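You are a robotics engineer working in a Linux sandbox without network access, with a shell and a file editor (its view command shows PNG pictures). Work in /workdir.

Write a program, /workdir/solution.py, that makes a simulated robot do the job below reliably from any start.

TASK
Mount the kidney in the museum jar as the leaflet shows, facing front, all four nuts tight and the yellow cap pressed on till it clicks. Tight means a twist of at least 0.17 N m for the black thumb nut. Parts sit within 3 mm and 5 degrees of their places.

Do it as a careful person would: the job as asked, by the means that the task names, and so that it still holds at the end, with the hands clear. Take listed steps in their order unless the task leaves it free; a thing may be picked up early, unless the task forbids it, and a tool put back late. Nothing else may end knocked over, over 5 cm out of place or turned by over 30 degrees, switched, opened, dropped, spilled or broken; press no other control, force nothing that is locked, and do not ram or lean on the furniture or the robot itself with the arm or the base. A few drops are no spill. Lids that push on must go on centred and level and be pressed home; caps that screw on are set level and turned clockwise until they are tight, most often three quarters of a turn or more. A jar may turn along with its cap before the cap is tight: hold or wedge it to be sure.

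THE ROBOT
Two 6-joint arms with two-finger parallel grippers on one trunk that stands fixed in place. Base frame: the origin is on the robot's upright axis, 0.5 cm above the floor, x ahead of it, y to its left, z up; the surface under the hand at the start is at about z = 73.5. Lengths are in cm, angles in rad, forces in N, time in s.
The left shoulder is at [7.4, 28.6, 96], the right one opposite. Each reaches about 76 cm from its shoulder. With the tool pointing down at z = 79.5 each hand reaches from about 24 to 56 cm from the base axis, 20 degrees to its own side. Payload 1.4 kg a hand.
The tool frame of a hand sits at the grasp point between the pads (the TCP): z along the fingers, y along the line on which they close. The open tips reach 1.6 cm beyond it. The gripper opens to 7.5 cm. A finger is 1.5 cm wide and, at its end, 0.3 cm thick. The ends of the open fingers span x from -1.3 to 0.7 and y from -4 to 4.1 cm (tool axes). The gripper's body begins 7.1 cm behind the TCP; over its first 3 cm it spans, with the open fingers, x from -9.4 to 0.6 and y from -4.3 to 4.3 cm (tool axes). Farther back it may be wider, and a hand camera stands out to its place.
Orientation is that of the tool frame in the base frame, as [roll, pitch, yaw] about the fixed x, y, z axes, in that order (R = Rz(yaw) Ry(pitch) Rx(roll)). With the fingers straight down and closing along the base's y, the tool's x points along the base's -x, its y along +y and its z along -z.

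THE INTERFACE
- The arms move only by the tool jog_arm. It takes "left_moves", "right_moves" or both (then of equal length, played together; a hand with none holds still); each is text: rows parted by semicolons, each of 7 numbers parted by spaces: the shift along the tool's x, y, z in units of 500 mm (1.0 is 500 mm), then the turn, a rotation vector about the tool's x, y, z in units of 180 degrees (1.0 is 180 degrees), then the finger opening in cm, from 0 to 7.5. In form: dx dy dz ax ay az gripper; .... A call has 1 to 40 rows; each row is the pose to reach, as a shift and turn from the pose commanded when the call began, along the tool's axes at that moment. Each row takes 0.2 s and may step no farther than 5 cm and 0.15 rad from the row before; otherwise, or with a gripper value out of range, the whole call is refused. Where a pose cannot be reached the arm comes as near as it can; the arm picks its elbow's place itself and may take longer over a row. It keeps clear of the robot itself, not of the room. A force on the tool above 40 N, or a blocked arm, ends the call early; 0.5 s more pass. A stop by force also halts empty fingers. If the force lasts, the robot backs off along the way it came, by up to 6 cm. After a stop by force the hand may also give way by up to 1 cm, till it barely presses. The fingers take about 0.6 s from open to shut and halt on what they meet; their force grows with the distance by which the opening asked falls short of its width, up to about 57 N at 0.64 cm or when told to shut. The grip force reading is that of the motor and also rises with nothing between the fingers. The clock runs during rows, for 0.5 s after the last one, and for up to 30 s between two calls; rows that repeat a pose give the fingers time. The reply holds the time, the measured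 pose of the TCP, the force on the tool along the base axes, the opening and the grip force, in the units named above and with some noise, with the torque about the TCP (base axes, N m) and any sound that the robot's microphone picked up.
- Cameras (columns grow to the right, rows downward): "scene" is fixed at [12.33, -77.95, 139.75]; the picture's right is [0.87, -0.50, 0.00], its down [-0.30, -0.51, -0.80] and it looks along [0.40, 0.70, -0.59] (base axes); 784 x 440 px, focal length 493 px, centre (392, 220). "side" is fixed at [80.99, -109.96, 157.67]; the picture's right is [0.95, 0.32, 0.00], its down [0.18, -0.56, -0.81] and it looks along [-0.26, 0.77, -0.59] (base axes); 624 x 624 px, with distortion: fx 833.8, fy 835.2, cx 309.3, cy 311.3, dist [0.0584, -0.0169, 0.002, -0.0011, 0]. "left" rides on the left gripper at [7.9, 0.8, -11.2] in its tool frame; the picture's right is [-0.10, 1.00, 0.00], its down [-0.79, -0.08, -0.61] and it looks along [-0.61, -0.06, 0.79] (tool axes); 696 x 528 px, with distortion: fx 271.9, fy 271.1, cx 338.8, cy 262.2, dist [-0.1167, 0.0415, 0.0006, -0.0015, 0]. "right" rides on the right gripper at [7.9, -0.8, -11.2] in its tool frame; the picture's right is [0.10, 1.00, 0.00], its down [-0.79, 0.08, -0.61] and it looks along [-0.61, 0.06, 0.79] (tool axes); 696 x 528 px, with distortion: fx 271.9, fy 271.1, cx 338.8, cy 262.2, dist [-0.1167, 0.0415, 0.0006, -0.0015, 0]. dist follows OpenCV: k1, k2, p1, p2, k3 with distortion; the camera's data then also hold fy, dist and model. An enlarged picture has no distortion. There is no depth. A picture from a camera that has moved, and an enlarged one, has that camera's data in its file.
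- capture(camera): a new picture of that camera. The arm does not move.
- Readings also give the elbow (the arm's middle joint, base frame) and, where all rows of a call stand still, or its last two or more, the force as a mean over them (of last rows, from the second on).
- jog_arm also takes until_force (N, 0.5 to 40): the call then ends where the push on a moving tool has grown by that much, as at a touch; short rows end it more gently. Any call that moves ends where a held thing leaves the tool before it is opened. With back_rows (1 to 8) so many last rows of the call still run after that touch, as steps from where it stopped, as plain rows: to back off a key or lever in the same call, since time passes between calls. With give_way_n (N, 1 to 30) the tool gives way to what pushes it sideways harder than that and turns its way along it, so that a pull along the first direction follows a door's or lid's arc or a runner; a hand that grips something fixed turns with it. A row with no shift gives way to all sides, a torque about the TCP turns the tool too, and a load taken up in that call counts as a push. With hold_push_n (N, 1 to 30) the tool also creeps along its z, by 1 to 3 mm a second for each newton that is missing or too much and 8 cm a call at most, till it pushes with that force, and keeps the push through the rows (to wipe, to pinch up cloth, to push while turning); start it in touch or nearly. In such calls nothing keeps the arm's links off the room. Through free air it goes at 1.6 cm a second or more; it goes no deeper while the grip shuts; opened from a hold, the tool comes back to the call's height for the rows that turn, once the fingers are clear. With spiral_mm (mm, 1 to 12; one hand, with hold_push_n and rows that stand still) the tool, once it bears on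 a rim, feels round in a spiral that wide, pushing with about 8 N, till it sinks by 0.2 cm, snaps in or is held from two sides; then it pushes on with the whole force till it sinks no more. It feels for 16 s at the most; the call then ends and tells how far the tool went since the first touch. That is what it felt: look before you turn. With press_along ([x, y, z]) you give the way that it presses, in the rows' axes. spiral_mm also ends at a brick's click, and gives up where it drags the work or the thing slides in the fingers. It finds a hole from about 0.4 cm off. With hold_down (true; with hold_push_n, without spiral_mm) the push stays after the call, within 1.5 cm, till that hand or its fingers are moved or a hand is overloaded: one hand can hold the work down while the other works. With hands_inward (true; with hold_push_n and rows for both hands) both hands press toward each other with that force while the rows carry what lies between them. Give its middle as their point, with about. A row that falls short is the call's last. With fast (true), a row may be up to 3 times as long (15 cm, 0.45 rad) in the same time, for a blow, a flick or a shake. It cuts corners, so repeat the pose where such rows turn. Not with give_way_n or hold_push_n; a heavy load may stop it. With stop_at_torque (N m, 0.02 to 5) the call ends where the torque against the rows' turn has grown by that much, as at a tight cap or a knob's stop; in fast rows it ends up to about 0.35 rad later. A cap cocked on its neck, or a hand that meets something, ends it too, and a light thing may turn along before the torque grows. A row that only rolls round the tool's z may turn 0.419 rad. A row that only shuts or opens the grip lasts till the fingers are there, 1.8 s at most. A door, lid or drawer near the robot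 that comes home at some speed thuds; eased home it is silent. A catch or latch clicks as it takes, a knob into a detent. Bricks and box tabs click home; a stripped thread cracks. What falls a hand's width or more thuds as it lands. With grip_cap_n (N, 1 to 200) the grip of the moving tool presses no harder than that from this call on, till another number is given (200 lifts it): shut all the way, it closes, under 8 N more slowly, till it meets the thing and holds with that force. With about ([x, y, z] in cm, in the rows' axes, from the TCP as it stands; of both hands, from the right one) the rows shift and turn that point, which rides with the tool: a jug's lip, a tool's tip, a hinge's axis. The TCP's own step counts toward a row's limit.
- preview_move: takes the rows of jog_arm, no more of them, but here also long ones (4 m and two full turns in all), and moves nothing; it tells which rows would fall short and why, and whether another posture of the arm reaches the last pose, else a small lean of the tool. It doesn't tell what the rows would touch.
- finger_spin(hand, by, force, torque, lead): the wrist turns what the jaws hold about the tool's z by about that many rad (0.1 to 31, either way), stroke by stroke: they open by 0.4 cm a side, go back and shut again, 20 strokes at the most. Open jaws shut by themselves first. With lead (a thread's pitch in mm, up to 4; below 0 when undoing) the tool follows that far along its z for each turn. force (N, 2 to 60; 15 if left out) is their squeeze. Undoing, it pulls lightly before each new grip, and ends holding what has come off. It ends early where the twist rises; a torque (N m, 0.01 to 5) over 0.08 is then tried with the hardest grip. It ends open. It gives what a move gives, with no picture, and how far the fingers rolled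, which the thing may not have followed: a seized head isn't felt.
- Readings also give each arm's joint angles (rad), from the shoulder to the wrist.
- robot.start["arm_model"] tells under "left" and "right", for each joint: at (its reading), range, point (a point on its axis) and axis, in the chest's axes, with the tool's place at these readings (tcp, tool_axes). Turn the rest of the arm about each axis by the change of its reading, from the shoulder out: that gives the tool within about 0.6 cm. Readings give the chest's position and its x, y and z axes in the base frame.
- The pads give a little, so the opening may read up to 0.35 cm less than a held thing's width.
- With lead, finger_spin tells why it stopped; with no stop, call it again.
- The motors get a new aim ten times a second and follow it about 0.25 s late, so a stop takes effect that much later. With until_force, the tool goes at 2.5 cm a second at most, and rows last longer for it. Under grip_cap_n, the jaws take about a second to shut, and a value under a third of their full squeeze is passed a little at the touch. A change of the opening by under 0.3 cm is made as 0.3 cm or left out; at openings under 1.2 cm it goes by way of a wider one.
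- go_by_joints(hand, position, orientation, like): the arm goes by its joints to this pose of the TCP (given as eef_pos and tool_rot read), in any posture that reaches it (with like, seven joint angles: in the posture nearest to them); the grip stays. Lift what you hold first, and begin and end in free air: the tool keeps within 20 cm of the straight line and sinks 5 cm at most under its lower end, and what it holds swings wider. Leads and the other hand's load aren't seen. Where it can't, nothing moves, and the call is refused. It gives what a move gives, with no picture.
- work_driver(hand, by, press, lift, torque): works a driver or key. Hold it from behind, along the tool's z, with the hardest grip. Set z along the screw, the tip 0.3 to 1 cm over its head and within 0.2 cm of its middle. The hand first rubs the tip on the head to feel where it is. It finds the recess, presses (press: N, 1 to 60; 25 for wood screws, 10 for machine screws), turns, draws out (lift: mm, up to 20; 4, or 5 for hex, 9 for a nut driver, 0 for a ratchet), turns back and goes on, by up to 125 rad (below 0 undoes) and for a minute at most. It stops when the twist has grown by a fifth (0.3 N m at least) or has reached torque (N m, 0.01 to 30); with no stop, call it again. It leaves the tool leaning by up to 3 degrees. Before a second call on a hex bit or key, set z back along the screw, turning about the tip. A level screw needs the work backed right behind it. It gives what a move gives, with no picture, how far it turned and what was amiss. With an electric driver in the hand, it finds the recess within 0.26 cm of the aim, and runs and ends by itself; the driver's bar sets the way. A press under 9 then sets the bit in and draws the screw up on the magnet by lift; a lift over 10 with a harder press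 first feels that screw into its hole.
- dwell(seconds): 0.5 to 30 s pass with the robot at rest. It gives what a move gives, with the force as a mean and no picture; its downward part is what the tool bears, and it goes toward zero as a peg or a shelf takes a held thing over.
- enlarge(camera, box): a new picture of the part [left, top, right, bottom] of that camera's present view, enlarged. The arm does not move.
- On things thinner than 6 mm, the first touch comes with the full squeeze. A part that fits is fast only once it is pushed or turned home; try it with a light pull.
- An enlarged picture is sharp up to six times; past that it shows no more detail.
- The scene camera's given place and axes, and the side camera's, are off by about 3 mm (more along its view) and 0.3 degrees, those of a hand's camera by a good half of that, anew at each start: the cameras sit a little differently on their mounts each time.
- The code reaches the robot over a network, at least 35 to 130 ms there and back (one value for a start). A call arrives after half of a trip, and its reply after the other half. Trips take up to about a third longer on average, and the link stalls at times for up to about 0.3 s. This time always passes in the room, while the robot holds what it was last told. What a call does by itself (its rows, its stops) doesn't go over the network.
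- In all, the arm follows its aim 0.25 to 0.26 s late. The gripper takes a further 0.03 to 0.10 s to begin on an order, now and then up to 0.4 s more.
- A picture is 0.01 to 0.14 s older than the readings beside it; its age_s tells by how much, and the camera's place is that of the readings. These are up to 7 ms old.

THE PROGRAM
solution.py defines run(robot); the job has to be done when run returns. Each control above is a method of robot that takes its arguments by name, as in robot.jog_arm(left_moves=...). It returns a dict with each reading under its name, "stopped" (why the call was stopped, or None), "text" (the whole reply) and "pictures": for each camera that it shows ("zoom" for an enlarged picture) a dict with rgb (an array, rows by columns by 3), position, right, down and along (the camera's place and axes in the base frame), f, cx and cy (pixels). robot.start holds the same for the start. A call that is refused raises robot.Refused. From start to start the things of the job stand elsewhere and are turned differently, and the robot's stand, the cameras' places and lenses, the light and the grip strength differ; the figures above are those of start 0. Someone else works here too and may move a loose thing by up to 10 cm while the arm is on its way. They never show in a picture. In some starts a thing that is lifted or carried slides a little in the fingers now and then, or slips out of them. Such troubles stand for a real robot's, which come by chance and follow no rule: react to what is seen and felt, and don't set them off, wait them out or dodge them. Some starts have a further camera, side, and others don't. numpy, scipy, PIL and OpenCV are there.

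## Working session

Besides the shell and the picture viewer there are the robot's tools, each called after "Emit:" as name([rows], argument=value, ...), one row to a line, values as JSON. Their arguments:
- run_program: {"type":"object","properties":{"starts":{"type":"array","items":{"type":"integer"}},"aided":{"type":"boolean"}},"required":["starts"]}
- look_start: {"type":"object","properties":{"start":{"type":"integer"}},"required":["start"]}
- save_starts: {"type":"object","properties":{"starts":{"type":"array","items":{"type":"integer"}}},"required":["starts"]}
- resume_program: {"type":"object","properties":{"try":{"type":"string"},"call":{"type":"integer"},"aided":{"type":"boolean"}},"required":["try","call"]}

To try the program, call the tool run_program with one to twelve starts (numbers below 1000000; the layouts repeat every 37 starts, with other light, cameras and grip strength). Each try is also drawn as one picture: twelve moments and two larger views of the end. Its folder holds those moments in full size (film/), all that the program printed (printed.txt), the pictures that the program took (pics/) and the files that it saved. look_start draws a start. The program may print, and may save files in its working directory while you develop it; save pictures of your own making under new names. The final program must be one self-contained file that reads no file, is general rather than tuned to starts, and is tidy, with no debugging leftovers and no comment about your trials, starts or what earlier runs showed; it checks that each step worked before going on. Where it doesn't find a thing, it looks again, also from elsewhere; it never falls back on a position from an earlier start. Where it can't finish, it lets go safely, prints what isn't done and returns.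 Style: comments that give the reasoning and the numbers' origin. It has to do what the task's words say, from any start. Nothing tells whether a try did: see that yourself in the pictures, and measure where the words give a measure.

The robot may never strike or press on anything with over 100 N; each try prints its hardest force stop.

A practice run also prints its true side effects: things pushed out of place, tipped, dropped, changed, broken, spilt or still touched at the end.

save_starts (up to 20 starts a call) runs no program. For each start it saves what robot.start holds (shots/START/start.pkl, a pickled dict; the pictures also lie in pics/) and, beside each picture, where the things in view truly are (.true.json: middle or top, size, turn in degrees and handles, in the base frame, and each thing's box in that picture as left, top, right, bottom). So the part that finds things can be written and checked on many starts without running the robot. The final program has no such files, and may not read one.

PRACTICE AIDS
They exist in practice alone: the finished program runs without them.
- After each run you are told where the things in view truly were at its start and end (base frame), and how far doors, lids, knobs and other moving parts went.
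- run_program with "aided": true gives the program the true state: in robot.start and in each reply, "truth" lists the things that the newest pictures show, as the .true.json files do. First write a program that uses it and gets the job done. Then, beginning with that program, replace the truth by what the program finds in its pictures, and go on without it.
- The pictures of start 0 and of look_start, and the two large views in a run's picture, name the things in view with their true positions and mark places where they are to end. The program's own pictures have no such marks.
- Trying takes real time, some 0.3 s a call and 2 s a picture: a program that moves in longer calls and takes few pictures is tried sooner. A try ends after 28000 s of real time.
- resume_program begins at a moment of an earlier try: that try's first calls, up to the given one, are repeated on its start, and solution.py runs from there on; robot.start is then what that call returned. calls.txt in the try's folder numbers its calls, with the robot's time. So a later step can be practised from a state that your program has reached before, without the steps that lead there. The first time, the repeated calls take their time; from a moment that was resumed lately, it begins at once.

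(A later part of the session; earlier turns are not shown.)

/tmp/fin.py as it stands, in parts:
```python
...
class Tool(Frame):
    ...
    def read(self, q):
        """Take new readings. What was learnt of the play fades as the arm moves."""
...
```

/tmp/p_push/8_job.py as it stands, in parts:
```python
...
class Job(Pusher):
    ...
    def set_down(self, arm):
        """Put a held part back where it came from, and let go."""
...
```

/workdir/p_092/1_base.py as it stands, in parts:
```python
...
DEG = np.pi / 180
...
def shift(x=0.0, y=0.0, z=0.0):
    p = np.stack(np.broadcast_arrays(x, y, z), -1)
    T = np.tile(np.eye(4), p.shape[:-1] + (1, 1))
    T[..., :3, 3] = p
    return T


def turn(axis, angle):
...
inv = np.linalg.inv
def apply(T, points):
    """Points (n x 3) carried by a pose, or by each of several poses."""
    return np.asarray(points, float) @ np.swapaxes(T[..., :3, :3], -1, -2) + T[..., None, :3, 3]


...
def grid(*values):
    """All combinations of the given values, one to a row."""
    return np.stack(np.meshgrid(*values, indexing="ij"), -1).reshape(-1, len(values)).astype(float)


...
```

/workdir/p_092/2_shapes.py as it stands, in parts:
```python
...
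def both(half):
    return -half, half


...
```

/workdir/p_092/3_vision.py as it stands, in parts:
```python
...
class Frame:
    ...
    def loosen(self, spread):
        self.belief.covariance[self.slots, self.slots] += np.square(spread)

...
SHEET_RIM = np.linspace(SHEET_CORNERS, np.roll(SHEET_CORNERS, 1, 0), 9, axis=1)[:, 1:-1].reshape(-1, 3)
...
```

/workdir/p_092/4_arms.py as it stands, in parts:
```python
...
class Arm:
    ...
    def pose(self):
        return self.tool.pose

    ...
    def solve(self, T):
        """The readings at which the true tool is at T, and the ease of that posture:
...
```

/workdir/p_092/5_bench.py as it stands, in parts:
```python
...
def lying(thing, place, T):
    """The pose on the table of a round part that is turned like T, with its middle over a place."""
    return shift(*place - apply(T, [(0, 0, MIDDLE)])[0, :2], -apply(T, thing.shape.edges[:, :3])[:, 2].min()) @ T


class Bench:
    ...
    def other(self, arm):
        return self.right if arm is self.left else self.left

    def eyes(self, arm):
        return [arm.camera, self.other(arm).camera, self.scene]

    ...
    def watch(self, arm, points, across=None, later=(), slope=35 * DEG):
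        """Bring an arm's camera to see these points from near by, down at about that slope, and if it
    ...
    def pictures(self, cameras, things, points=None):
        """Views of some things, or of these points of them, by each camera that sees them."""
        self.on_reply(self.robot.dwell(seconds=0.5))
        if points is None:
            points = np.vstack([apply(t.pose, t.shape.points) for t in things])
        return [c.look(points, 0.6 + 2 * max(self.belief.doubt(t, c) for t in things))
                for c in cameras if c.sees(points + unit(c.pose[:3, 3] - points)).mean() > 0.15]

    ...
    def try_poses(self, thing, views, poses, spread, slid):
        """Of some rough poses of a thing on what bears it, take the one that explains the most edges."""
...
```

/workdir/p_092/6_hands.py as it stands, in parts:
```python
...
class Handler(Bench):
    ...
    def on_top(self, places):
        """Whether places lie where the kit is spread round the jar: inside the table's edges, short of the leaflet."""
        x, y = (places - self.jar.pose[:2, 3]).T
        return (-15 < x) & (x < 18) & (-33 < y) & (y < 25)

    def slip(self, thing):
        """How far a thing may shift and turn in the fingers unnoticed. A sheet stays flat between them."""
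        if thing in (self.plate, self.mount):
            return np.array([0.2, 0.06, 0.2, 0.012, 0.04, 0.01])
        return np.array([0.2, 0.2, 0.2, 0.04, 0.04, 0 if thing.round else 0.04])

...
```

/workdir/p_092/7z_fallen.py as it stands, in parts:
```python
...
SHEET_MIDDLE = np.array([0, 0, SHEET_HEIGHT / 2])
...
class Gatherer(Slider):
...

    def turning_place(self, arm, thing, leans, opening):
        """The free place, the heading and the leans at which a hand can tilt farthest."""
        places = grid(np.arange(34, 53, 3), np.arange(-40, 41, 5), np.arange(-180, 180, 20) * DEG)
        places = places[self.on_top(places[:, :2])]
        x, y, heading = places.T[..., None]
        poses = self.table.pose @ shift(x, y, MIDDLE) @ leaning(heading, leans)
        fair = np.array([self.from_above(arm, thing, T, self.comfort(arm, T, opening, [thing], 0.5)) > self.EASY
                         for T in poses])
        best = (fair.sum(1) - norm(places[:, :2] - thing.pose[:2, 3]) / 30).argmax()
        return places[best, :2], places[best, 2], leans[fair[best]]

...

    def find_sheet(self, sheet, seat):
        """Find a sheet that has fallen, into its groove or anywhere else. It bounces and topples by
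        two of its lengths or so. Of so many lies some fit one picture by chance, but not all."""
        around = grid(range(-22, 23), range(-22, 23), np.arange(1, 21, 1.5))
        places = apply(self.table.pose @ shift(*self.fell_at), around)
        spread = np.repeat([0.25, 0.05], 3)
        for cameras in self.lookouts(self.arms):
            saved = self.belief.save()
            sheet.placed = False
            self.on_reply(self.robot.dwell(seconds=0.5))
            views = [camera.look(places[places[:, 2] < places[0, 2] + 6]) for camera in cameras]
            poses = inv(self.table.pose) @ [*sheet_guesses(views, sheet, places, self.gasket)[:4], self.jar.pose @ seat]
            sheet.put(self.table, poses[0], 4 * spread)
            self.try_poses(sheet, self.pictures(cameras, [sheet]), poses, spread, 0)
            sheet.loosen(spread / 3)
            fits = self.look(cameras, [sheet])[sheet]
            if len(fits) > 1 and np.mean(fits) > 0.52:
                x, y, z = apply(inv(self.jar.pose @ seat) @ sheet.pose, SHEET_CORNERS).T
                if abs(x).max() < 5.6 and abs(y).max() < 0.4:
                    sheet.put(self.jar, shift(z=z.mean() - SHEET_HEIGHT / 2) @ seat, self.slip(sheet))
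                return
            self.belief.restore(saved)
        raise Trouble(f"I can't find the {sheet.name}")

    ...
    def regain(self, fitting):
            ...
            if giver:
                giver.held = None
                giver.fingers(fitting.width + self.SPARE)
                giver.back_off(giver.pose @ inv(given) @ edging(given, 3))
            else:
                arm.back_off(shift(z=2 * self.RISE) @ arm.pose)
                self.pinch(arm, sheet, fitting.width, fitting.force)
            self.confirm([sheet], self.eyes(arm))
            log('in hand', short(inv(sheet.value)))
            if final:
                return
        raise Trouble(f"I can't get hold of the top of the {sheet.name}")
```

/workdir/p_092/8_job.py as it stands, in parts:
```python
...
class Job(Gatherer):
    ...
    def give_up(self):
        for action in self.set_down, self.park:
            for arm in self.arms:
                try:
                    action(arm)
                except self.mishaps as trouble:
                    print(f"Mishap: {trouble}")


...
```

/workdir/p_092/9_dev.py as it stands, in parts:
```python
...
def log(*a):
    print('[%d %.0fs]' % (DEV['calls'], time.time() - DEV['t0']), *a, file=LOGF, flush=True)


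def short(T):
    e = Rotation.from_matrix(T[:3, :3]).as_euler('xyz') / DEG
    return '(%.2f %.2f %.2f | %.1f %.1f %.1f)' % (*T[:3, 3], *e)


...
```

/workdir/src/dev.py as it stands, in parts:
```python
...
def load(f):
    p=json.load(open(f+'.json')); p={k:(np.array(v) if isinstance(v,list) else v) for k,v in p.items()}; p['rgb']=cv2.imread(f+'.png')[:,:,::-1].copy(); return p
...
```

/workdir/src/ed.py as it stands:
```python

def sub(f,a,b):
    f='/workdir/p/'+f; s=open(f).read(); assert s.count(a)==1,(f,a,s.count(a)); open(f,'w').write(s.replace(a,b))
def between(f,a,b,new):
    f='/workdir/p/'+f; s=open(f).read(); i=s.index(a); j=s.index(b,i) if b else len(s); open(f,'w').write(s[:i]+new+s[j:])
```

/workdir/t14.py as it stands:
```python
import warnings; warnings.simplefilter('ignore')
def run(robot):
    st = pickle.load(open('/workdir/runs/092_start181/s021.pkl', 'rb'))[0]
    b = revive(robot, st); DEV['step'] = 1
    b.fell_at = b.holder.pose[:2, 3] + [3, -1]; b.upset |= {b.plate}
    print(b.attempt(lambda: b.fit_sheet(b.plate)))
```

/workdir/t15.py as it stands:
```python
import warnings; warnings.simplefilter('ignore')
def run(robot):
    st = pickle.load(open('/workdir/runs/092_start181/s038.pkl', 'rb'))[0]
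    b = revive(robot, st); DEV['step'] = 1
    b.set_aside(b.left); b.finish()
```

```bash
cd /workdir && python - <<'E'
import sys; sys.path.insert(0,'src')
from ed import *
sub('7z_fallen.py', '''    def find_sheet(self, sheet, seat):
''', '''    def tell_sides(self, cameras):
        """The plate is only 1 cm higher than wide, so two of its edges also fit when it is taken
        for lying a quarter turn round. Puts that right, and tells whether it had to."""
        before = self.plate.value
        middles = SHEET_MIDDLE + grid(both(0.5), [0], both(0.5))
        turned = before @ shift(*middles.T) @ turn("y", np.pi / 2) @ shift(*-SHEET_MIDDLE)
        self.try_poses(self.plate, self.pictures(cameras, [self.plate]), [before, *turned], self.slip(self.plate), 0)
        return abs(before[:3, 2] @ self.plate.value[:3, 2]) < 0.7

    def find_sheet(self, sheet, seat):
''')
sub('7z_fallen.py', '''            sheet.loosen(spread / 3)
''', '''            if sheet is self.plate:
                self.tell_sides(cameras)
            sheet.loosen(spread / 3)
''')
sub('7z_fallen.py', '''            log('in hand', short(inv(sheet.value)))
            if final:
                return
''', '''            log('in hand', short(inv(sheet.value)))
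            if sheet is self.plate and not giver:
                self.watch(self.other(arm), apply(sheet.pose, SHEET_RIM), np.cross(sheet.pose[:3, 1], [0, 0, 1]))
                self.makeshift |= self.tell_sides(self.eyes(arm))
            if not self.makeshift:
                return
''')
sub('7z_fallen.py', '''    def turning_place(self, arm, thing, leans, opening):
        """The free place, the heading and the leans at which a hand can tilt farthest."""
        places = grid(np.arange(34, 53, 3), np.arange(-40, 41, 5), np.arange(-180, 180, 20) * DEG)
        places = places[self.on_top(places[:, :2])]
''', '''    def handy_places(self):
        """Places on the table in easy reach, each with all headings."""
        places = grid(np.arange(34, 53, 3), np.arange(-40, 41, 5), np.arange(-180, 180, 20) * DEG)
        return places[self.on_top(places[:, :2])]

    def set_aside(self, arm):
        """Set a held part down on the table where there is most room, tilted as it is."""
        if arm.held:
            poses = np.array([lying(arm.held, place, turn("z", yaw) @ arm.held.pose)
                              for *place, yaw in self.handy_places()])
            q, ease = arm.solve(shift(z=[[0], [self.RISE]]) @ self.table.pose @ poses @ inv(arm.held.value))
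            room = self.room(arm, q[0], ignoring=[self.table, self.other(arm)])
            self.landings = [(self.table, poses[np.minimum(4 * ease.min(0), room).argmax()])]
            self.set_down(arm)

    def turning_place(self, arm, thing, leans, opening):
        """The free place, the heading and the leans at which a hand can tilt farthest."""
        places = self.handy_places()
''')
sub('8_job.py', 'for action in self.set_down, self.park:', 'for action in self.set_down, self.set_aside, self.park:')
E
./mk t14.py; awk 'length>120' p/7z_fallen.py; python -c "
import pickle
for n in 21,38: print(pickle.load(open('runs/092_start181/s%03d.pkl'%n,'rb'))[0]['calls'])" 2>&1 | tail -2
```

```text
116
213
```

Emit:
resume_program(try="092_start181", call=116)

```text
start 181: the program ran to its end; ended at 240 s after 93 calls; force stops 0; side effects: none; picture: runs/093_start181/film.png
truly, at the start (base frame, cm): blue backing plate middle [61.5, 0.9, 80.2], turned -116.0 degrees; kidney mount middle [55.1, 4.0, 80.2], turned -116.0 degrees; red fibre gasket middle [40.4, 13.0, 75.4], turned -103.0 degrees; clear jar lid middle [49.8, -50.0, 75.2], turned 48.0 degrees; black thumb nut middle [31.3, -29.9, 74.5], turned 47.0 degrees; black thumb nut middle [29.7, -35.6, 74.5], turned -35.0 degrees; black thumb nut middle [39.4, -31.7, 74.5], turned -7.0 degrees; black thumb nut middle [52.3, -33.5, 74.5], turned -2.0 degrees; yellow filler cap middle [37.8, -46.8, 74.6], turned 109.0 degrees; museum jar middle [49.8, -16.8, 82.2], turned -100.0 degrees; gasket rest middle [40.4, 13.0, 74.5], turned -103.0 degrees
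truly, at the end (base frame, cm): blue backing plate middle [50.9, -16.9, 81.6], turned -88.0 degrees; kidney mount middle [55.1, 4.0, 80.2], turned -116.0 degrees; red fibre gasket middle [40.4, 13.0, 75.4], turned -103.0 degrees; clear jar lid middle [49.8, -50.0, 75.2], turned 48.0 degrees; black thumb nut middle [31.3, -29.9, 74.5], turned 47.0 degrees; black thumb nut middle [29.7, -35.6, 74.5], turned -35.0 degrees; black thumb nut middle [39.4, -31.7, 74.5], turned -7.0 degrees; black thumb nut middle [52.3, -33.5, 74.5], turned -2.0 degrees; yellow filler cap middle [37.8, -46.8, 74.6], turned 109.0 degrees; museum jar middle [49.0, -16.9, 82.2], turned -88.0 degrees; plate holder middle [58.2, 2.5, 75.5], turned -116.0 degrees; gasket rest middle [40.4, 13.0, 74.5], turned -103.0 degrees; leaflet middle [77.7, -41.6, 87.1], turned -111.0 degrees
True
```

```bash
cd /workdir && grep -E "lies|regrip|in hand|TROUBLE|o03[0-9]|o04[0-3]" runs/093_start181/log.txt | sed 's/  */ /g' | cut -c1-150; ./mk t15.py
```

```text
[125 86s] lies [14.27 14.75 23.22 12.6 3.45]
[128 95s] o030 1.2s l:-0.06 r:0.85 blue p (59.37 -2.31 6.21 | -153.7 -87.0 36.1) d0.52
[128 95s] lies [23.15 15.52 15.5 14.96 15.2 ]
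[131 100s] o031 0.2s l:0.95 r:0.95 blue p (61.44 2.04 11.84 | 180.0 0.1 64.4) d0.01
[131 100s] regrip 2.10 right (-0.00 0.00 74.00 | 0.0 0.0 0.0) (-3.41 -0.00 11.21 | 180.0 60.0 -0.0) (0.00 0.00 0.00 | 0.0 0.0 0.0) 1.7 True 2685
[136 106s] o032 0.3s r:0.95 l:0.95 blue p (61.45 2.02 0.65 | 0.1 0.1 -115.3) d0.02
[144 112s] o033 0.2s r:0.96 l:0.94 blue p (61.46 1.99 0.64 | 0.0 0.1 -115.3) d0.03
[152 117s] o034 0.2s r:0.95 l:0.93 blue p (61.45 1.99 0.64 | 0.0 0.1 -115.3) d0.01
[163 128s] o035 0.4s r:0.98 l:0.82 blue p (11.72 -0.11 2.70 | -179.5 60.0 0.0) d0.34
[163 128s] in hand (-3.52 -0.01 11.51 | 179.0 60.0 -0.8)
[167 134s] o036 0.4s r:0.98 l:0.93 blue p (11.71 -0.08 2.71 | -179.7 60.0 -0.0) d0.04
[167 135s] o037 1.3s r:0.93 l:0.45 blue p (4.20 -0.02 5.38 | -179.9 -30.0 -0.5) d0.10
[167 137s] o038 1.3s r:0.97 l:-0.06 blue p (3.55 -0.03 4.81 | -179.9 -29.7 -0.6) d0.21
[167 138s] o039 1.3s r:0.93 l:0.45 blue p (4.30 -0.02 5.28 | 180.0 -29.8 -0.4) d0.84
[167 139s] o040 1.3s r:0.97 l:0.48 blue p (3.61 -0.03 4.77 | -180.0 -29.6 -0.6) d0.75
[167 139s] lies [31.87 22.69 23.24 22.7 24.45]
[175 160s] o041 1.6s r:0.92/0.52 l:0.93/0.81 blue p (11.78 -0.06 3.00 | -179.9 57.6 -0.1) d0.30; jar (48.75 -16.55 -0.00 | -0.0 0.0 -88.0) d0.04
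[182 169s] o042 1.6s r:0.92/0.59 l:0.92/0.77 blue p (11.77 -0.06 3.08 | -179.9 57.4 -0.1) d0.08; jar (48.75 -16.57 -0.00 | -0.0 -0.0 -88.1) d0.01
[190 178s] o043 0.8s r:0.89/0.60 l:0.90/0.80 blue p (11.79 -0.07 3.13 | -179.7 57.3 -0.0) d0.05; jar (48.74 -16.57 -0.00 | -0.0 -0.0 -88.1) d0.01
```

Emit:
resume_program(try="092_start181", call=213)

```text
start 181: the program ran to its end; ended at 288 s after 10 calls; force stops 0; side effects: none; picture: runs/094_start181/film.png
truly, at the start (base frame, cm): blue backing plate middle [61.5, 0.9, 80.2], turned -116.0 degrees; kidney mount middle [55.1, 4.0, 80.2], turned -116.0 degrees; red fibre gasket middle [40.4, 13.0, 75.4], turned -103.0 degrees; clear jar lid middle [49.8, -50.0, 75.2], turned 48.0 degrees; black thumb nut middle [31.3, -29.9, 74.5], turned 47.0 degrees; black thumb nut middle [29.7, -35.6, 74.5], turned -35.0 degrees; black thumb nut middle [39.4, -31.7, 74.5], turned -7.0 degrees; black thumb nut middle [52.3, -33.5, 74.5], turned -2.0 degrees; yellow filler cap middle [37.8, -46.8, 74.6], turned 109.0 degrees; museum jar middle [49.8, -16.8, 82.2], turned -100.0 degrees; gasket rest middle [40.4, 13.0, 74.5], turned -103.0 degrees
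truly, at the end (base frame, cm): blue backing plate middle [40.8, -39.2, 78.9], turned 64.0 degrees; kidney mount middle [55.1, 4.0, 80.2], turned -116.0 degrees; red fibre gasket middle [40.4, 13.0, 75.4], turned -103.0 degrees; clear jar lid middle [49.8, -50.0, 75.2], turned 48.0 degrees; black thumb nut middle [31.3, -29.9, 74.5], turned 47.0 degrees; black thumb nut middle [29.7, -35.6, 74.5], turned -35.0 degrees; black thumb nut middle [39.4, -31.7, 74.5], turned -7.0 degrees; black thumb nut middle [52.3, -33.5, 74.5], turned -2.0 degrees; yellow filler cap middle [37.8, -46.8, 74.6], turned 109.0 degrees; museum jar middle [49.0, -16.9, 82.2], turned -88.0 degrees; gasket rest middle [40.4, 13.0, 74.5], turned -103.0 degrees
```

```bash
cd /workdir && python - <<'E'
import sys; sys.path.insert(0,'src')
from ed import *
sub('7z_fallen.py', '''        """Find a sheet that has fallen, into its groove or anywhere else. It bounces and topples by
        two of its lengths or so. Of so many lies some fit one picture by chance, but not all."""
''', '''        """Find a sheet that has fallen: back where it came from, into its groove or anywhere else. It bounces
        and topples by two of its lengths or so. Of so many lies some fit one picture by chance, but not all."""
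        likely = [parent.pose @ T for parent, T in (*self.landings[:1], (self.jar, seat))]
''')
sub('7z_fallen.py', "self.gasket)[:4], self.jar.pose @ seat]", "self.gasket)[:4], *likely]")
E
./mk && python -c "exec(open('solution.py').read())" && ./fin /tmp/fin.py && python /tmp/unused.py; awk 'length>120' /tmp/fin.py; git -C /workdir status 2>/dev/null | head -1; rm -f log.txt
```

```text
unused ['run']
```

Emit:
run_program(starts=[189,190,191,192,193,194,195,196,197,198,199,200])

```text
start 189: the program ran to its end; ended at 1947 s after 1345 calls; force stops 0; side effects: none; picture: runs/095_start189/film.png
truly, at the start (base frame, cm): blue backing plate middle [64.5, 33.5, 80.0], turned -89.0 degrees; kidney mount middle [57.4, 33.4, 79.9], turned -89.0 degrees; red fibre gasket middle [39.6, 35.5, 75.2], turned -43.0 degrees; clear jar lid middle [60.5, -10.9, 75.0], turned -92.0 degrees; black thumb nut middle [39.5, -3.1, 74.3], turned 3.0 degrees; black thumb nut middle [35.7, -12.3, 74.3], turned 26.0 degrees; black thumb nut middle [48.3, -7.5, 74.3], turned 14.0 degrees; black thumb nut middle [41.2, -9.3, 74.3], turned 32.0 degrees; yellow filler cap middle [40.1, -17.1, 74.4], turned 80.0 degrees; gasket rest middle [39.6, 35.5, 74.3], turned -43.0 degrees; museum jar middle [51.3, 9.1, 81.9], turned -75.0 degrees; plate holder middle [60.9, 33.5, 75.3], turned -89.0 degrees
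truly, at the end (base frame, cm): blue backing plate middle [53.1, 9.6, 81.4], turned -76.0 degrees; kidney mount middle [50.6, 8.9, 81.4], turned -76.0 degrees; red fibre gasket middle [51.1, 9.0, 87.8], turned -76.0 degrees; clear jar lid middle [51.2, 9.2, 89.4], turned -76.0 degrees; black thumb nut middle [56.6, 3.5, 89.5], turned -67.0 degrees; black thumb nut middle [53.3, 16.7, 89.5], turned -32.0 degrees; black thumb nut middle [45.7, 14.7, 89.5], turned -52.0 degrees; black thumb nut middle [49.1, 1.6, 89.5], turned 8.0 degrees; yellow filler cap middle [51.2, 9.2, 90.3], turned 89.0 degrees; gasket rest middle [39.6, 35.5, 74.3], turned -43.0 degrees; plate holder middle [61.1, 33.7, 75.3], turned -88.0 degrees
Mishap: the nut doesn't go down its thread
The kidney is mounted and the jar is closed.

start 190: the program ran to its end; ended at 1949 s after 1304 calls; force stops 0; side effects: none; picture: runs/095_start190/film.png
truly, at the start (base frame, cm): blue backing plate middle [52.6, 28.0, 79.6], turned -52.0 degrees; kidney mount middle [47.0, 23.7, 79.6], turned -52.0 degrees; red fibre gasket middle [34.2, 19.4, 74.8], turned -72.0 degrees; clear jar lid middle [78.5, -15.4, 74.6], turned -133.0 degrees; black thumb nut middle [48.7, -4.5, 73.9], turned 68.0 degrees; black thumb nut middle [52.4, -25.2, 73.9], turned 125.0 degrees; black thumb nut middle [65.1, -8.8, 73.9], turned -33.0 degrees; black thumb nut middle [50.7, -19.2, 73.9], turned 12.0 degrees; yellow filler cap middle [57.9, -23.8, 74.0], turned -110.0 degrees; gasket rest middle [34.2, 19.4, 73.9], turned -72.0 degrees; plate holder middle [49.7, 25.8, 74.9], turned -52.0 degrees; museum jar middle [57.1, 3.3, 81.6], turned -60.0 degrees
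truly, at the end (base frame, cm): blue backing plate middle [58.7, 4.3, 81.0], turned -60.0 degrees; kidney mount middle [56.5, 3.0, 81.0], turned -60.0 degrees; red fibre gasket middle [57.1, 3.2, 87.4], turned -60.0 degrees; clear jar lid middle [57.1, 3.2, 89.0], turned -60.0 degrees; black thumb nut middle [63.8, -0.6, 89.1], turned -17.0 degrees; black thumb nut middle [57.1, -4.6, 89.1], turned 102.0 degrees; black thumb nut middle [50.2, 7.2, 89.1], turned -71.0 degrees; black thumb nut middle [57.0, 11.1, 89.1], turned -64.0 degrees; yellow filler cap middle [57.1, 3.2, 90.0], turned -74.0 degrees; gasket rest middle [34.2, 19.4, 73.9], turned -72.0 degrees; plate holder middle [49.7, 25.8, 74.9], turned -52.0 degrees
The kidney is mounted and the jar is closed.

start 191: the program ran to its end; ended at 1733 s after 1127 calls; force stops 0; side effects: none; picture: runs/095_start191/film.png
truly, at the start (base frame, cm): blue backing plate middle [70.9, 27.8, 79.9], turned -88.0 degrees; kidney mount middle [63.8, 27.6, 79.8], turned -88.0 degrees; red fibre gasket middle [48.0, 32.0, 75.1], turned -72.0 degrees; clear jar lid middle [59.3, -14.0, 74.9], turned -98.0 degrees; black thumb nut middle [38.3, -8.7, 74.2], turned 0.0 degrees; black thumb nut middle [41.7, -15.2, 74.2], turned -18.0 degrees; black thumb nut middle [40.2, 2.7, 74.2], turned -66.0 degrees; black thumb nut middle [45.4, -4.8, 74.2], turned 8.0 degrees; yellow filler cap middle [40.2, -22.4, 74.3], turned 103.0 degrees; gasket rest middle [48.0, 32.0, 74.2], turned -72.0 degrees; museum jar middle [55.9, 9.0, 81.8], turned -90.0 degrees; molar tooth middle [61.8, -50.3, 76.8], turned -90.0 degrees; plate holder middle [67.3, 27.7, 75.2], turned -88.0 degrees; incisor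 tooth middle [61.8, -56.1, 77.1], turned -90.0 degrees
truly, at the end (base frame, cm): blue backing plate middle [57.8, 9.0, 81.3], turned -90.0 degrees; kidney mount middle [55.3, 8.9, 81.3], turned -90.0 degrees; red fibre gasket middle [56.0, 8.9, 87.7], turned -90.0 degrees; clear jar lid middle [56.0, 8.9, 89.3], turned -90.0 degrees; black thumb nut middle [52.0, 2.2, 89.4], turned -75.0 degrees; black thumb nut middle [59.8, 15.8, 89.4], turned 11.0 degrees; black thumb nut middle [52.0, 15.8, 89.4], turned -22.0 degrees; black thumb nut middle [59.8, 2.2, 89.4], turned -82.0 degrees; yellow filler cap middle [56.0, 8.9, 90.2], turned -178.0 degrees; gasket rest middle [48.0, 32.0, 74.2], turned -72.0 degrees; molar tooth middle [61.8, -50.3, 76.8], turned -90.0 degrees
The kidney is mounted and the jar is closed.

start 192: the program ran to its end; ended at 783 s after 629 calls; force stops 0; side effects: none; picture: runs/095_start192/film.png
truly, at the start (base frame, cm): blue backing plate middle [66.4, 21.6, 80.8], turned -81.0 degrees; kidney mount middle [59.4, 20.4, 80.8], turned -81.0 degrees; red fibre gasket middle [39.4, 30.3, 76.0], turned -111.0 degrees; clear jar lid middle [55.4, -32.8, 75.8], turned 145.0 degrees; black thumb nut middle [35.3, -14.9, 75.1], turned 17.0 degrees; black thumb nut middle [31.0, -8.3, 75.1], turned 56.0 degrees; black thumb nut middle [42.0, -13.4, 75.1], turned 124.0 degrees; black thumb nut middle [30.3, -16.2, 75.1], turned -31.0 degrees; yellow filler cap middle [41.9, -23.2, 75.2], turned -16.0 degrees; museum jar middle [49.7, 1.4, 82.8], turned -92.0 degrees; gasket rest middle [39.4, 30.3, 75.1], turned -111.0 degrees; plate holder middle [62.9, 21.0, 76.1], turned -81.0 degrees
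truly, at the end (base frame, cm): blue backing plate middle [51.6, 1.3, 82.2], turned -92.0 degrees; kidney mount middle [49.1, 1.3, 82.2], turned -92.0 degrees; red fibre gasket middle [40.2, -2.8, 75.7], turned 101.0 degrees; clear jar lid middle [55.4, -32.8, 75.8], turned 145.0 degrees; black thumb nut middle [35.3, -14.9, 75.1], turned 17.0 degrees; black thumb nut middle [31.0, -8.3, 75.1], turned 56.0 degrees; black thumb nut middle [42.0, -13.4, 75.1], turned 124.0 degrees; black thumb nut middle [30.3, -16.2, 75.1], turned -31.0 degrees; yellow filler cap middle [41.9, -23.2, 75.2], turned -16.0 degrees; gasket rest middle [39.4, 30.3, 75.1], turned -111.0 degrees; molar tooth middle [53.1, -58.1, 77.7], turned -92.0 degrees; incisor tooth middle [52.9, -63.9, 78.0], turned -92.0 degrees; canine tooth middle [59.7, -58.4, 78.3], turned -92.0 degrees
Mishap: the left arm stopped in row 6 (left hand): the held thing left the tool; the commanded pose is now the measured one
Mishap: the left arm stopped in row 38 (left hand): the held thing left the tool; the commanded pose is now the measured one
Mishap: I can't find the gasket
Mishap: I can't find the gasket
Mishap: I can't find the gasket
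Not done: the gasket on the jar; the lid on the gasket; nut 1 on and tight; nut 2 on and tight; nut 3 on and tight; nut 4 on and tight; the cap pressed on; clearing the hands

start 193: the program ran to its end; ended at 2202 s after 1381 calls; force stops 0; side effects: none; picture: runs/095_start193/film.png
truly, at the start (base frame, cm): blue backing plate middle [78.3, 15.1, 79.6], turned -123.0 degrees; kidney mount middle [72.4, 18.9, 79.6], turned -123.0 degrees; red fibre gasket middle [53.7, 22.7, 74.8], turned -71.0 degrees; clear jar lid middle [66.0, -27.1, 74.6], turned 146.0 degrees; black thumb nut middle [47.2, -15.0, 73.9], turned 40.0 degrees; black thumb nut middle [45.0, -22.9, 73.9], turned -2.0 degrees; black thumb nut middle [50.8, -21.3, 73.9], turned -1.0 degrees; black thumb nut middle [46.1, -27.2, 73.9], turned -1.0 degrees; yellow filler cap middle [51.2, -47.4, 74.0], turned -131.0 degrees; gasket rest middle [53.7, 22.7, 73.9], turned -71.0 degrees
truly, at the end (base frame, cm): blue backing plate middle [60.6, -3.6, 81.0], turned -90.0 degrees; kidney mount middle [58.1, -3.6, 81.0], turned -90.0 degrees; red fibre gasket middle [58.8, -3.7, 87.4], turned -91.0 degrees; clear jar lid middle [58.7, -3.7, 89.0], turned 90.0 degrees; black thumb nut middle [62.7, 3.1, 89.1], turned -34.0 degrees; black thumb nut middle [54.9, 3.2, 89.1], turned -33.0 degrees; black thumb nut middle [54.8, -10.4, 89.1], turned -32.0 degrees; black thumb nut middle [62.6, -10.5, 89.1], turned 33.0 degrees; yellow filler cap middle [58.7, -3.7, 89.9], turned -115.0 degrees; gasket rest middle [53.7, 22.7, 73.9], turned -71.0 degrees
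The kidney is mounted and the jar is closed.

start 194: the program ran to its end; ended at 2035 s after 1273 calls; force stops 0; side effects: none; picture: runs/095_start194/film.png
truly, at the start (base frame, cm): blue backing plate middle [66.1, 25.8, 80.1], turned -106.0 degrees; kidney mount middle [59.4, 27.8, 80.1], turned -106.0 degrees; red fibre gasket middle [45.4, 21.9, 75.3], turned -89.0 degrees; clear jar lid middle [72.2, -23.7, 75.1], turned -25.0 degrees; black thumb nut middle [47.0, -9.6, 74.4], turned -18.0 degrees; black thumb nut middle [45.9, -20.4, 74.4], turned 8.0 degrees; black thumb nut middle [47.8, -4.3, 74.4], turned -2.0 degrees; black thumb nut middle [54.5, -22.3, 74.4], turned 39.0 degrees; yellow filler cap middle [51.4, -36.2, 74.5], turned 114.0 degrees; gasket rest middle [45.4, 21.9, 74.4], turned -89.0 degrees
truly, at the end (base frame, cm): blue backing plate middle [60.8, 2.7, 81.5], turned -99.0 degrees; kidney mount middle [58.2, 3.1, 81.5], turned -99.0 degrees; red fibre gasket middle [58.9, 3.0, 87.9], turned -99.0 degrees; clear jar lid middle [58.9, 3.0, 89.5], turned -99.0 degrees; black thumb nut middle [61.6, -4.2, 89.6], turned -102.0 degrees; black thumb nut middle [63.7, 9.2, 89.6], turned -12.0 degrees; black thumb nut middle [56.0, 10.4, 89.6], turned -71.0 degrees; black thumb nut middle [53.9, -3.1, 89.6], turned -6.0 degrees; yellow filler cap middle [58.9, 3.0, 90.4], turned 123.0 degrees; gasket rest middle [45.4, 21.9, 74.4], turned -89.0 degrees
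The kidney is mounted and the jar is closed.

start 195: the program ran to its end; ended at 1845 s after 1104 calls; force stops 0; side effects: none; picture: runs/095_start195/film.png
truly, at the start (base frame, cm): blue backing plate middle [70.3, 21.1, 80.2], turned -73.0 degrees; kidney mount middle [63.6, 19.0, 80.2], turned -73.0 degrees; red fibre gasket middle [38.1, 22.7, 75.4], turned -81.0 degrees; clear jar lid middle [54.9, -21.2, 75.2], turned -77.0 degrees; black thumb nut middle [37.0, -16.3, 74.5], turned 81.0 degrees; black thumb nut middle [42.1, -9.0, 74.5], turned 19.0 degrees; black thumb nut middle [36.9, -3.7, 74.5], turned 60.0 degrees; black thumb nut middle [43.8, -15.5, 74.5], turned 7.0 degrees; yellow filler cap middle [38.9, -29.3, 74.6], turned -84.0 degrees; gasket rest middle [38.1, 22.7, 74.5], turned -81.0 degrees; museum jar middle [52.3, 1.3, 82.2], turned -92.0 degrees
truly, at the end (base frame, cm): blue backing plate middle [54.2, 1.2, 81.6], turned -92.0 degrees; kidney mount middle [51.7, 1.2, 81.6], turned -92.0 degrees; red fibre gasket middle [52.3, 1.3, 88.0], turned -92.0 degrees; clear jar lid middle [52.3, 1.2, 89.6], turned -92.0 degrees; black thumb nut middle [48.1, -5.4, 89.7], turned 65.0 degrees; black thumb nut middle [48.7, 8.2, 89.7], turned -50.0 degrees; black thumb nut middle [55.9, -5.7, 89.7], turned -2.0 degrees; black thumb nut middle [56.5, 7.9, 89.7], turned -27.0 degrees; yellow filler cap middle [52.3, 1.2, 90.5], turned -69.0 degrees; gasket rest middle [38.1, 22.7, 74.5], turned -81.0 degrees; molar tooth middle [55.5, -58.2, 77.1], turned -92.0 degrees; incisor tooth middle [55.2, -64.0, 77.4], turned -92.0 degrees
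The kidney is mounted and the jar is closed.

start 196: the program ran to its end; ended at 1742 s after 1055 calls; force stops 0; side effects: none; picture: runs/095_start196/film.png
truly, at the start (base frame, cm): blue backing plate middle [56.8, 16.5, 80.3], turned -93.0 degrees; kidney mount middle [49.8, 16.8, 80.2], turned -93.0 degrees; red fibre gasket middle [38.1, 13.2, 75.5], turned -96.0 degrees; clear jar lid middle [51.5, -31.5, 75.3], turned 99.0 degrees; black thumb nut middle [28.8, -23.3, 74.6], turned 23.0 degrees; black thumb nut middle [34.0, -35.2, 74.6], turned 0.0 degrees; black thumb nut middle [34.6, -25.3, 74.6], turned 77.0 degrees; black thumb nut middle [38.0, -30.5, 74.6], turned -30.0 degrees; yellow filler cap middle [42.4, -44.3, 74.7], turned 134.0 degrees; gasket rest middle [38.1, 13.2, 74.6], turned -96.0 degrees; museum jar middle [48.2, -7.5, 82.2], turned -96.0 degrees; plate holder middle [53.3, 16.7, 75.6], turned -93.0 degrees
truly, at the end (base frame, cm): blue backing plate middle [50.1, -7.7, 81.7], turned -95.0 degrees; kidney mount middle [47.5, -7.5, 81.7], turned -95.0 degrees; red fibre gasket middle [48.0, -7.5, 88.1], turned -95.0 degrees; clear jar lid middle [48.2, -7.6, 89.7], turned 85.0 degrees; black thumb nut middle [51.4, -14.6, 89.8], turned -47.0 degrees; black thumb nut middle [44.8, -0.4, 89.8], turned -44.0 degrees; black thumb nut middle [52.6, -1.1, 89.8], turned 120.0 degrees; black thumb nut middle [43.6, -13.9, 89.8], turned -26.0 degrees; yellow filler cap middle [48.2, -7.6, 90.6], turned 135.0 degrees; molar tooth middle [48.1, -67.1, 77.2], turned -96.0 degrees; gasket rest middle [38.1, 13.2, 74.6], turned -96.0 degrees
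Mishap: I don't see the nut where it should be
The kidney is mounted and the jar is closed.

start 197: the program ran to its end; ended at 1702 s after 1093 calls; force stops 0; side effects: none; picture: runs/095_start197/film.png
truly, at the start (base frame, cm): blue backing plate middle [67.2, 10.8, 79.4], turned -82.0 degrees; kidney mount middle [60.2, 9.9, 79.4], turned -82.0 degrees; red fibre gasket middle [41.3, 19.0, 74.6], turned -108.0 degrees; clear jar lid middle [47.4, -32.7, 74.4], turned 79.0 degrees; black thumb nut middle [30.9, -13.2, 73.7], turned -36.0 degrees; black thumb nut middle [34.8, -19.4, 73.7], turned 64.0 degrees; black thumb nut middle [39.6, -18.9, 73.7], turned 159.0 degrees; black thumb nut middle [37.5, -25.9, 73.7], turned -46.0 degrees; yellow filler cap middle [33.0, -38.9, 73.8], turned -37.0 degrees; museum jar middle [50.8, -7.3, 81.4], turned -102.0 degrees; gasket rest middle [41.3, 19.0, 73.7], turned -108.0 degrees
truly, at the end (base frame, cm): blue backing plate middle [51.5, -7.3, 80.8], turned -91.0 degrees; kidney mount middle [48.9, -7.2, 80.8], turned -92.0 degrees; red fibre gasket middle [49.6, -7.2, 87.2], turned -92.0 degrees; clear jar lid middle [49.6, -7.2, 88.8], turned 88.0 degrees; black thumb nut middle [45.5, -13.9, 88.9], turned -150.0 degrees; black thumb nut middle [53.3, -14.1, 88.9], turned 11.0 degrees; black thumb nut middle [45.8, -0.3, 88.9], turned 54.0 degrees; black thumb nut middle [53.6, -0.5, 88.9], turned -65.0 degrees; yellow filler cap middle [49.6, -7.2, 89.7], turned -68.0 degrees; molar tooth middle [43.6, -66.4, 76.3], turned -102.0 degrees; gasket rest middle [41.3, 19.0, 73.7], turned -108.0 degrees; canine tooth middle [50.1, -67.8, 76.9], turned -102.0 degrees; incisor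 tooth middle [42.4, -72.1, 76.6], turned -102.0 degrees
The kidney is mounted and the jar is closed.

start 198: the program ran to its end; ended at 222 s after 204 calls; force stops 0; side effects: none; picture: runs/095_start198/film.png
truly, at the start (base frame, cm): blue backing plate middle [71.8, 9.6, 81.1], turned -108.0 degrees; kidney mount middle [65.0, 11.8, 81.1], turned -108.0 degrees; red fibre gasket middle [56.5, 29.1, 76.3], turned -100.0 degrees; clear jar lid middle [30.7, -29.9, 76.2], turned -111.0 degrees; black thumb nut middle [37.2, -7.7, 75.4], turned -42.0 degrees; black thumb nut middle [21.3, -1.3, 75.4], turned 175.0 degrees; black thumb nut middle [37.3, -13.9, 75.4], turned -36.0 degrees; black thumb nut middle [31.4, -13.9, 75.4], turned 70.0 degrees; yellow filler cap middle [20.8, -21.7, 75.5], turned -75.0 degrees; museum jar middle [46.2, 0.6, 83.1], turned -128.0 degrees; gasket rest middle [56.5, 29.1, 75.4], turned -100.0 degrees; leaflet middle [55.5, -40.8, 88.0], turned -111.0 degrees
truly, at the end (base frame, cm): blue backing plate middle [64.0, 8.0, 81.1], turned -144.0 degrees; kidney mount middle [59.8, 13.7, 81.1], turned -144.0 degrees; red fibre gasket middle [56.5, 29.1, 76.3], turned -100.0 degrees; clear jar lid middle [30.7, -29.9, 76.2], turned -111.0 degrees; black thumb nut middle [37.2, -7.7, 75.4], turned -42.0 degrees; black thumb nut middle [21.3, -1.3, 75.4], turned 175.0 degrees; black thumb nut middle [37.3, -13.9, 75.4], turned -36.0 degrees; black thumb nut middle [31.4, -13.9, 75.4], turned 70.0 degrees; yellow filler cap middle [20.8, -21.7, 75.5], turned -75.0 degrees; canine tooth middle [19.1, -53.6, 78.6], turned -128.0 degrees; molar tooth middle [13.9, -49.5, 78.0], turned -128.0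 degrees; leaflet middle [55.5, -40.8, 88.0], turned -111.0 degrees; molar tooth middle [15.5, -58.1, 78.0], turned -128.0 degrees; incisor tooth middle [10.3, -54.0, 78.3], turned -128.0 degrees; tooth holder middle [11.1, -58.4, 76.5], turned -128.0 degrees; incisor tooth middle [11.9, -62.7, 78.3], turned -128.0 degrees
Mishap: neither hand can bring the blue plate to the jar
Mishap: neither hand can bring the blue plate to the jar
Mishap: neither hand can bring the blue plate to the jar
Mishap: neither hand can bring the blue plate to the jar
Mishap: neither hand can bring the blue plate to the jar
Not done: the blue plate in the rear groove; the kidney mount in the front groove; putting the holder back; the gasket on the jar; the lid on the gasket; nut 1 on and tight; nut 2 on and tight; nut 3 on and tight; nut 4 on and tight; the cap pressed on; clearing the hands

start 199: the program ran to its end; ended at 1930 s after 1191 calls; force stops 0; side effects: none; picture: runs/095_start199/film.png
truly, at the start (base frame, cm): blue backing plate middle [69.9, 15.7, 80.5], turned -103.0 degrees; kidney mount middle [63.0, 17.4, 80.4], turned -103.0 degrees; red fibre gasket middle [51.6, 26.3, 75.7], turned -115.0 degrees; clear jar lid middle [65.5, -34.4, 75.5], turned -104.0 degrees; black thumb nut middle [45.0, -3.0, 74.8], turned -33.0 degrees; black thumb nut middle [34.5, -21.7, 74.8], turned -77.0 degrees; black thumb nut middle [39.9, -3.6, 74.8], turned -16.0 degrees; black thumb nut middle [36.7, -14.6, 74.8], turned -13.0 degrees; yellow filler cap middle [43.3, -32.5, 74.9], turned 107.0 degrees; gasket rest middle [51.6, 26.3, 74.8], turned -115.0 degrees; museum jar middle [56.5, -1.4, 82.4], turned -102.0 degrees
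truly, at the end (base frame, cm): blue backing plate middle [57.1, -1.4, 81.9], turned -84.0 degrees; kidney mount middle [54.5, -1.7, 81.9], turned -84.0 degrees; red fibre gasket middle [55.1, -1.6, 88.3], turned 96.0 degrees; clear jar lid middle [55.2, -1.6, 89.9], turned -84.0 degrees; black thumb nut middle [50.6, 4.8, 90.0], turned -168.0 degrees; black thumb nut middle [51.9, -8.7, 90.0], turned -105.0 degrees; black thumb nut middle [59.7, -8.0, 90.0], turned -53.0 degrees; black thumb nut middle [58.3, 5.6, 90.0], turned 36.0 degrees; yellow filler cap middle [55.2, -1.6, 90.8], turned 117.0 degrees; molar tooth middle [49.7, -60.6, 77.4], turned -102.0 degrees; gasket rest middle [51.6, 26.3, 74.8], turned -115.0 degrees; incisor tooth middle [48.5, -66.2, 77.7], turned -102.0 degrees; canine tooth middle [56.2, -61.9, 77.9], turned -102.0 degrees; premolar tooth middle [47.3, -71.9, 77.5], turned -102.0 degrees
Mishap: I don't see the nut where it should be
The kidney is mounted and the jar is closed.

start 200: the program ran to its end; ended at 1877 s after 1171 calls; force stops 0; side effects: none; picture: runs/095_start200/film.png
truly, at the start (base frame, cm): blue backing plate middle [75.7, 19.1, 80.5], turned -74.0 degrees; kidney mount middle [68.9, 17.2, 80.4], turned -74.0 degrees; red fibre gasket middle [51.7, 24.3, 75.7], turned -101.0 degrees; clear jar lid middle [58.5, -29.7, 75.5], turned 81.0 degrees; black thumb nut middle [50.5, -20.9, 74.8], turned -17.0 degrees; black thumb nut middle [40.0, -9.7, 74.8], turned -46.0 degrees; black thumb nut middle [44.2, -15.4, 74.8], turned -179.0 degrees; black thumb nut middle [42.1, -28.1, 74.8], turned 104.0 degrees; yellow filler cap middle [47.7, -28.9, 74.9], turned 136.0 degrees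; molar tooth middle [50.6, -62.7, 77.4], turned -103.0 degrees; incisor tooth middle [49.3, -68.4, 77.7], turned -103.0 degrees; premolar tooth middle [48.0, -74.0, 77.5], turned -103.0 degrees; gasket rest middle [51.7, 24.3, 74.8], turned -101.0 degrees; canine tooth middle [57.1, -64.2, 77.9], turned -103.0 degrees; tooth holder middle [51.9, -71.9, 75.9], turned -103.0 degrees; molar tooth middle [55.8, -69.8, 77.4], turned -103.0 degrees
truly, at the end (base frame, cm): blue backing plate middle [58.8, -3.9, 81.9], turned -84.0 degrees; kidney mount middle [56.3, -4.1, 81.9], turned -84.0 degrees; red fibre gasket middle [56.9, -4.0, 88.3], turned -84.0 degrees; clear jar lid middle [57.0, -4.1, 89.9], turned 96.0 degrees; black thumb nut middle [61.5, -10.4, 90.0], turned -95.0 degrees; black thumb nut middle [52.3, 2.3, 90.0], turned -134.0 degrees; black thumb nut middle [60.1, 3.1, 90.0], turned -178.0 degrees; black thumb nut middle [53.7, -11.2, 90.0], turned 67.0 degrees; yellow filler cap middle [57.0, -4.1, 90.8], turned 136.0 degrees; molar tooth middle [50.6, -62.7, 77.4], turned -103.0 degrees; gasket rest middle [51.7, 24.3, 74.8], turned -101.0 degrees; incisor tooth middle [49.3, -68.4, 77.7], turned -103.0 degrees; canine tooth middle [57.1, -64.2, 77.9], turned -103.0 degrees
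The kidney is mounted and the jar is closed.
```

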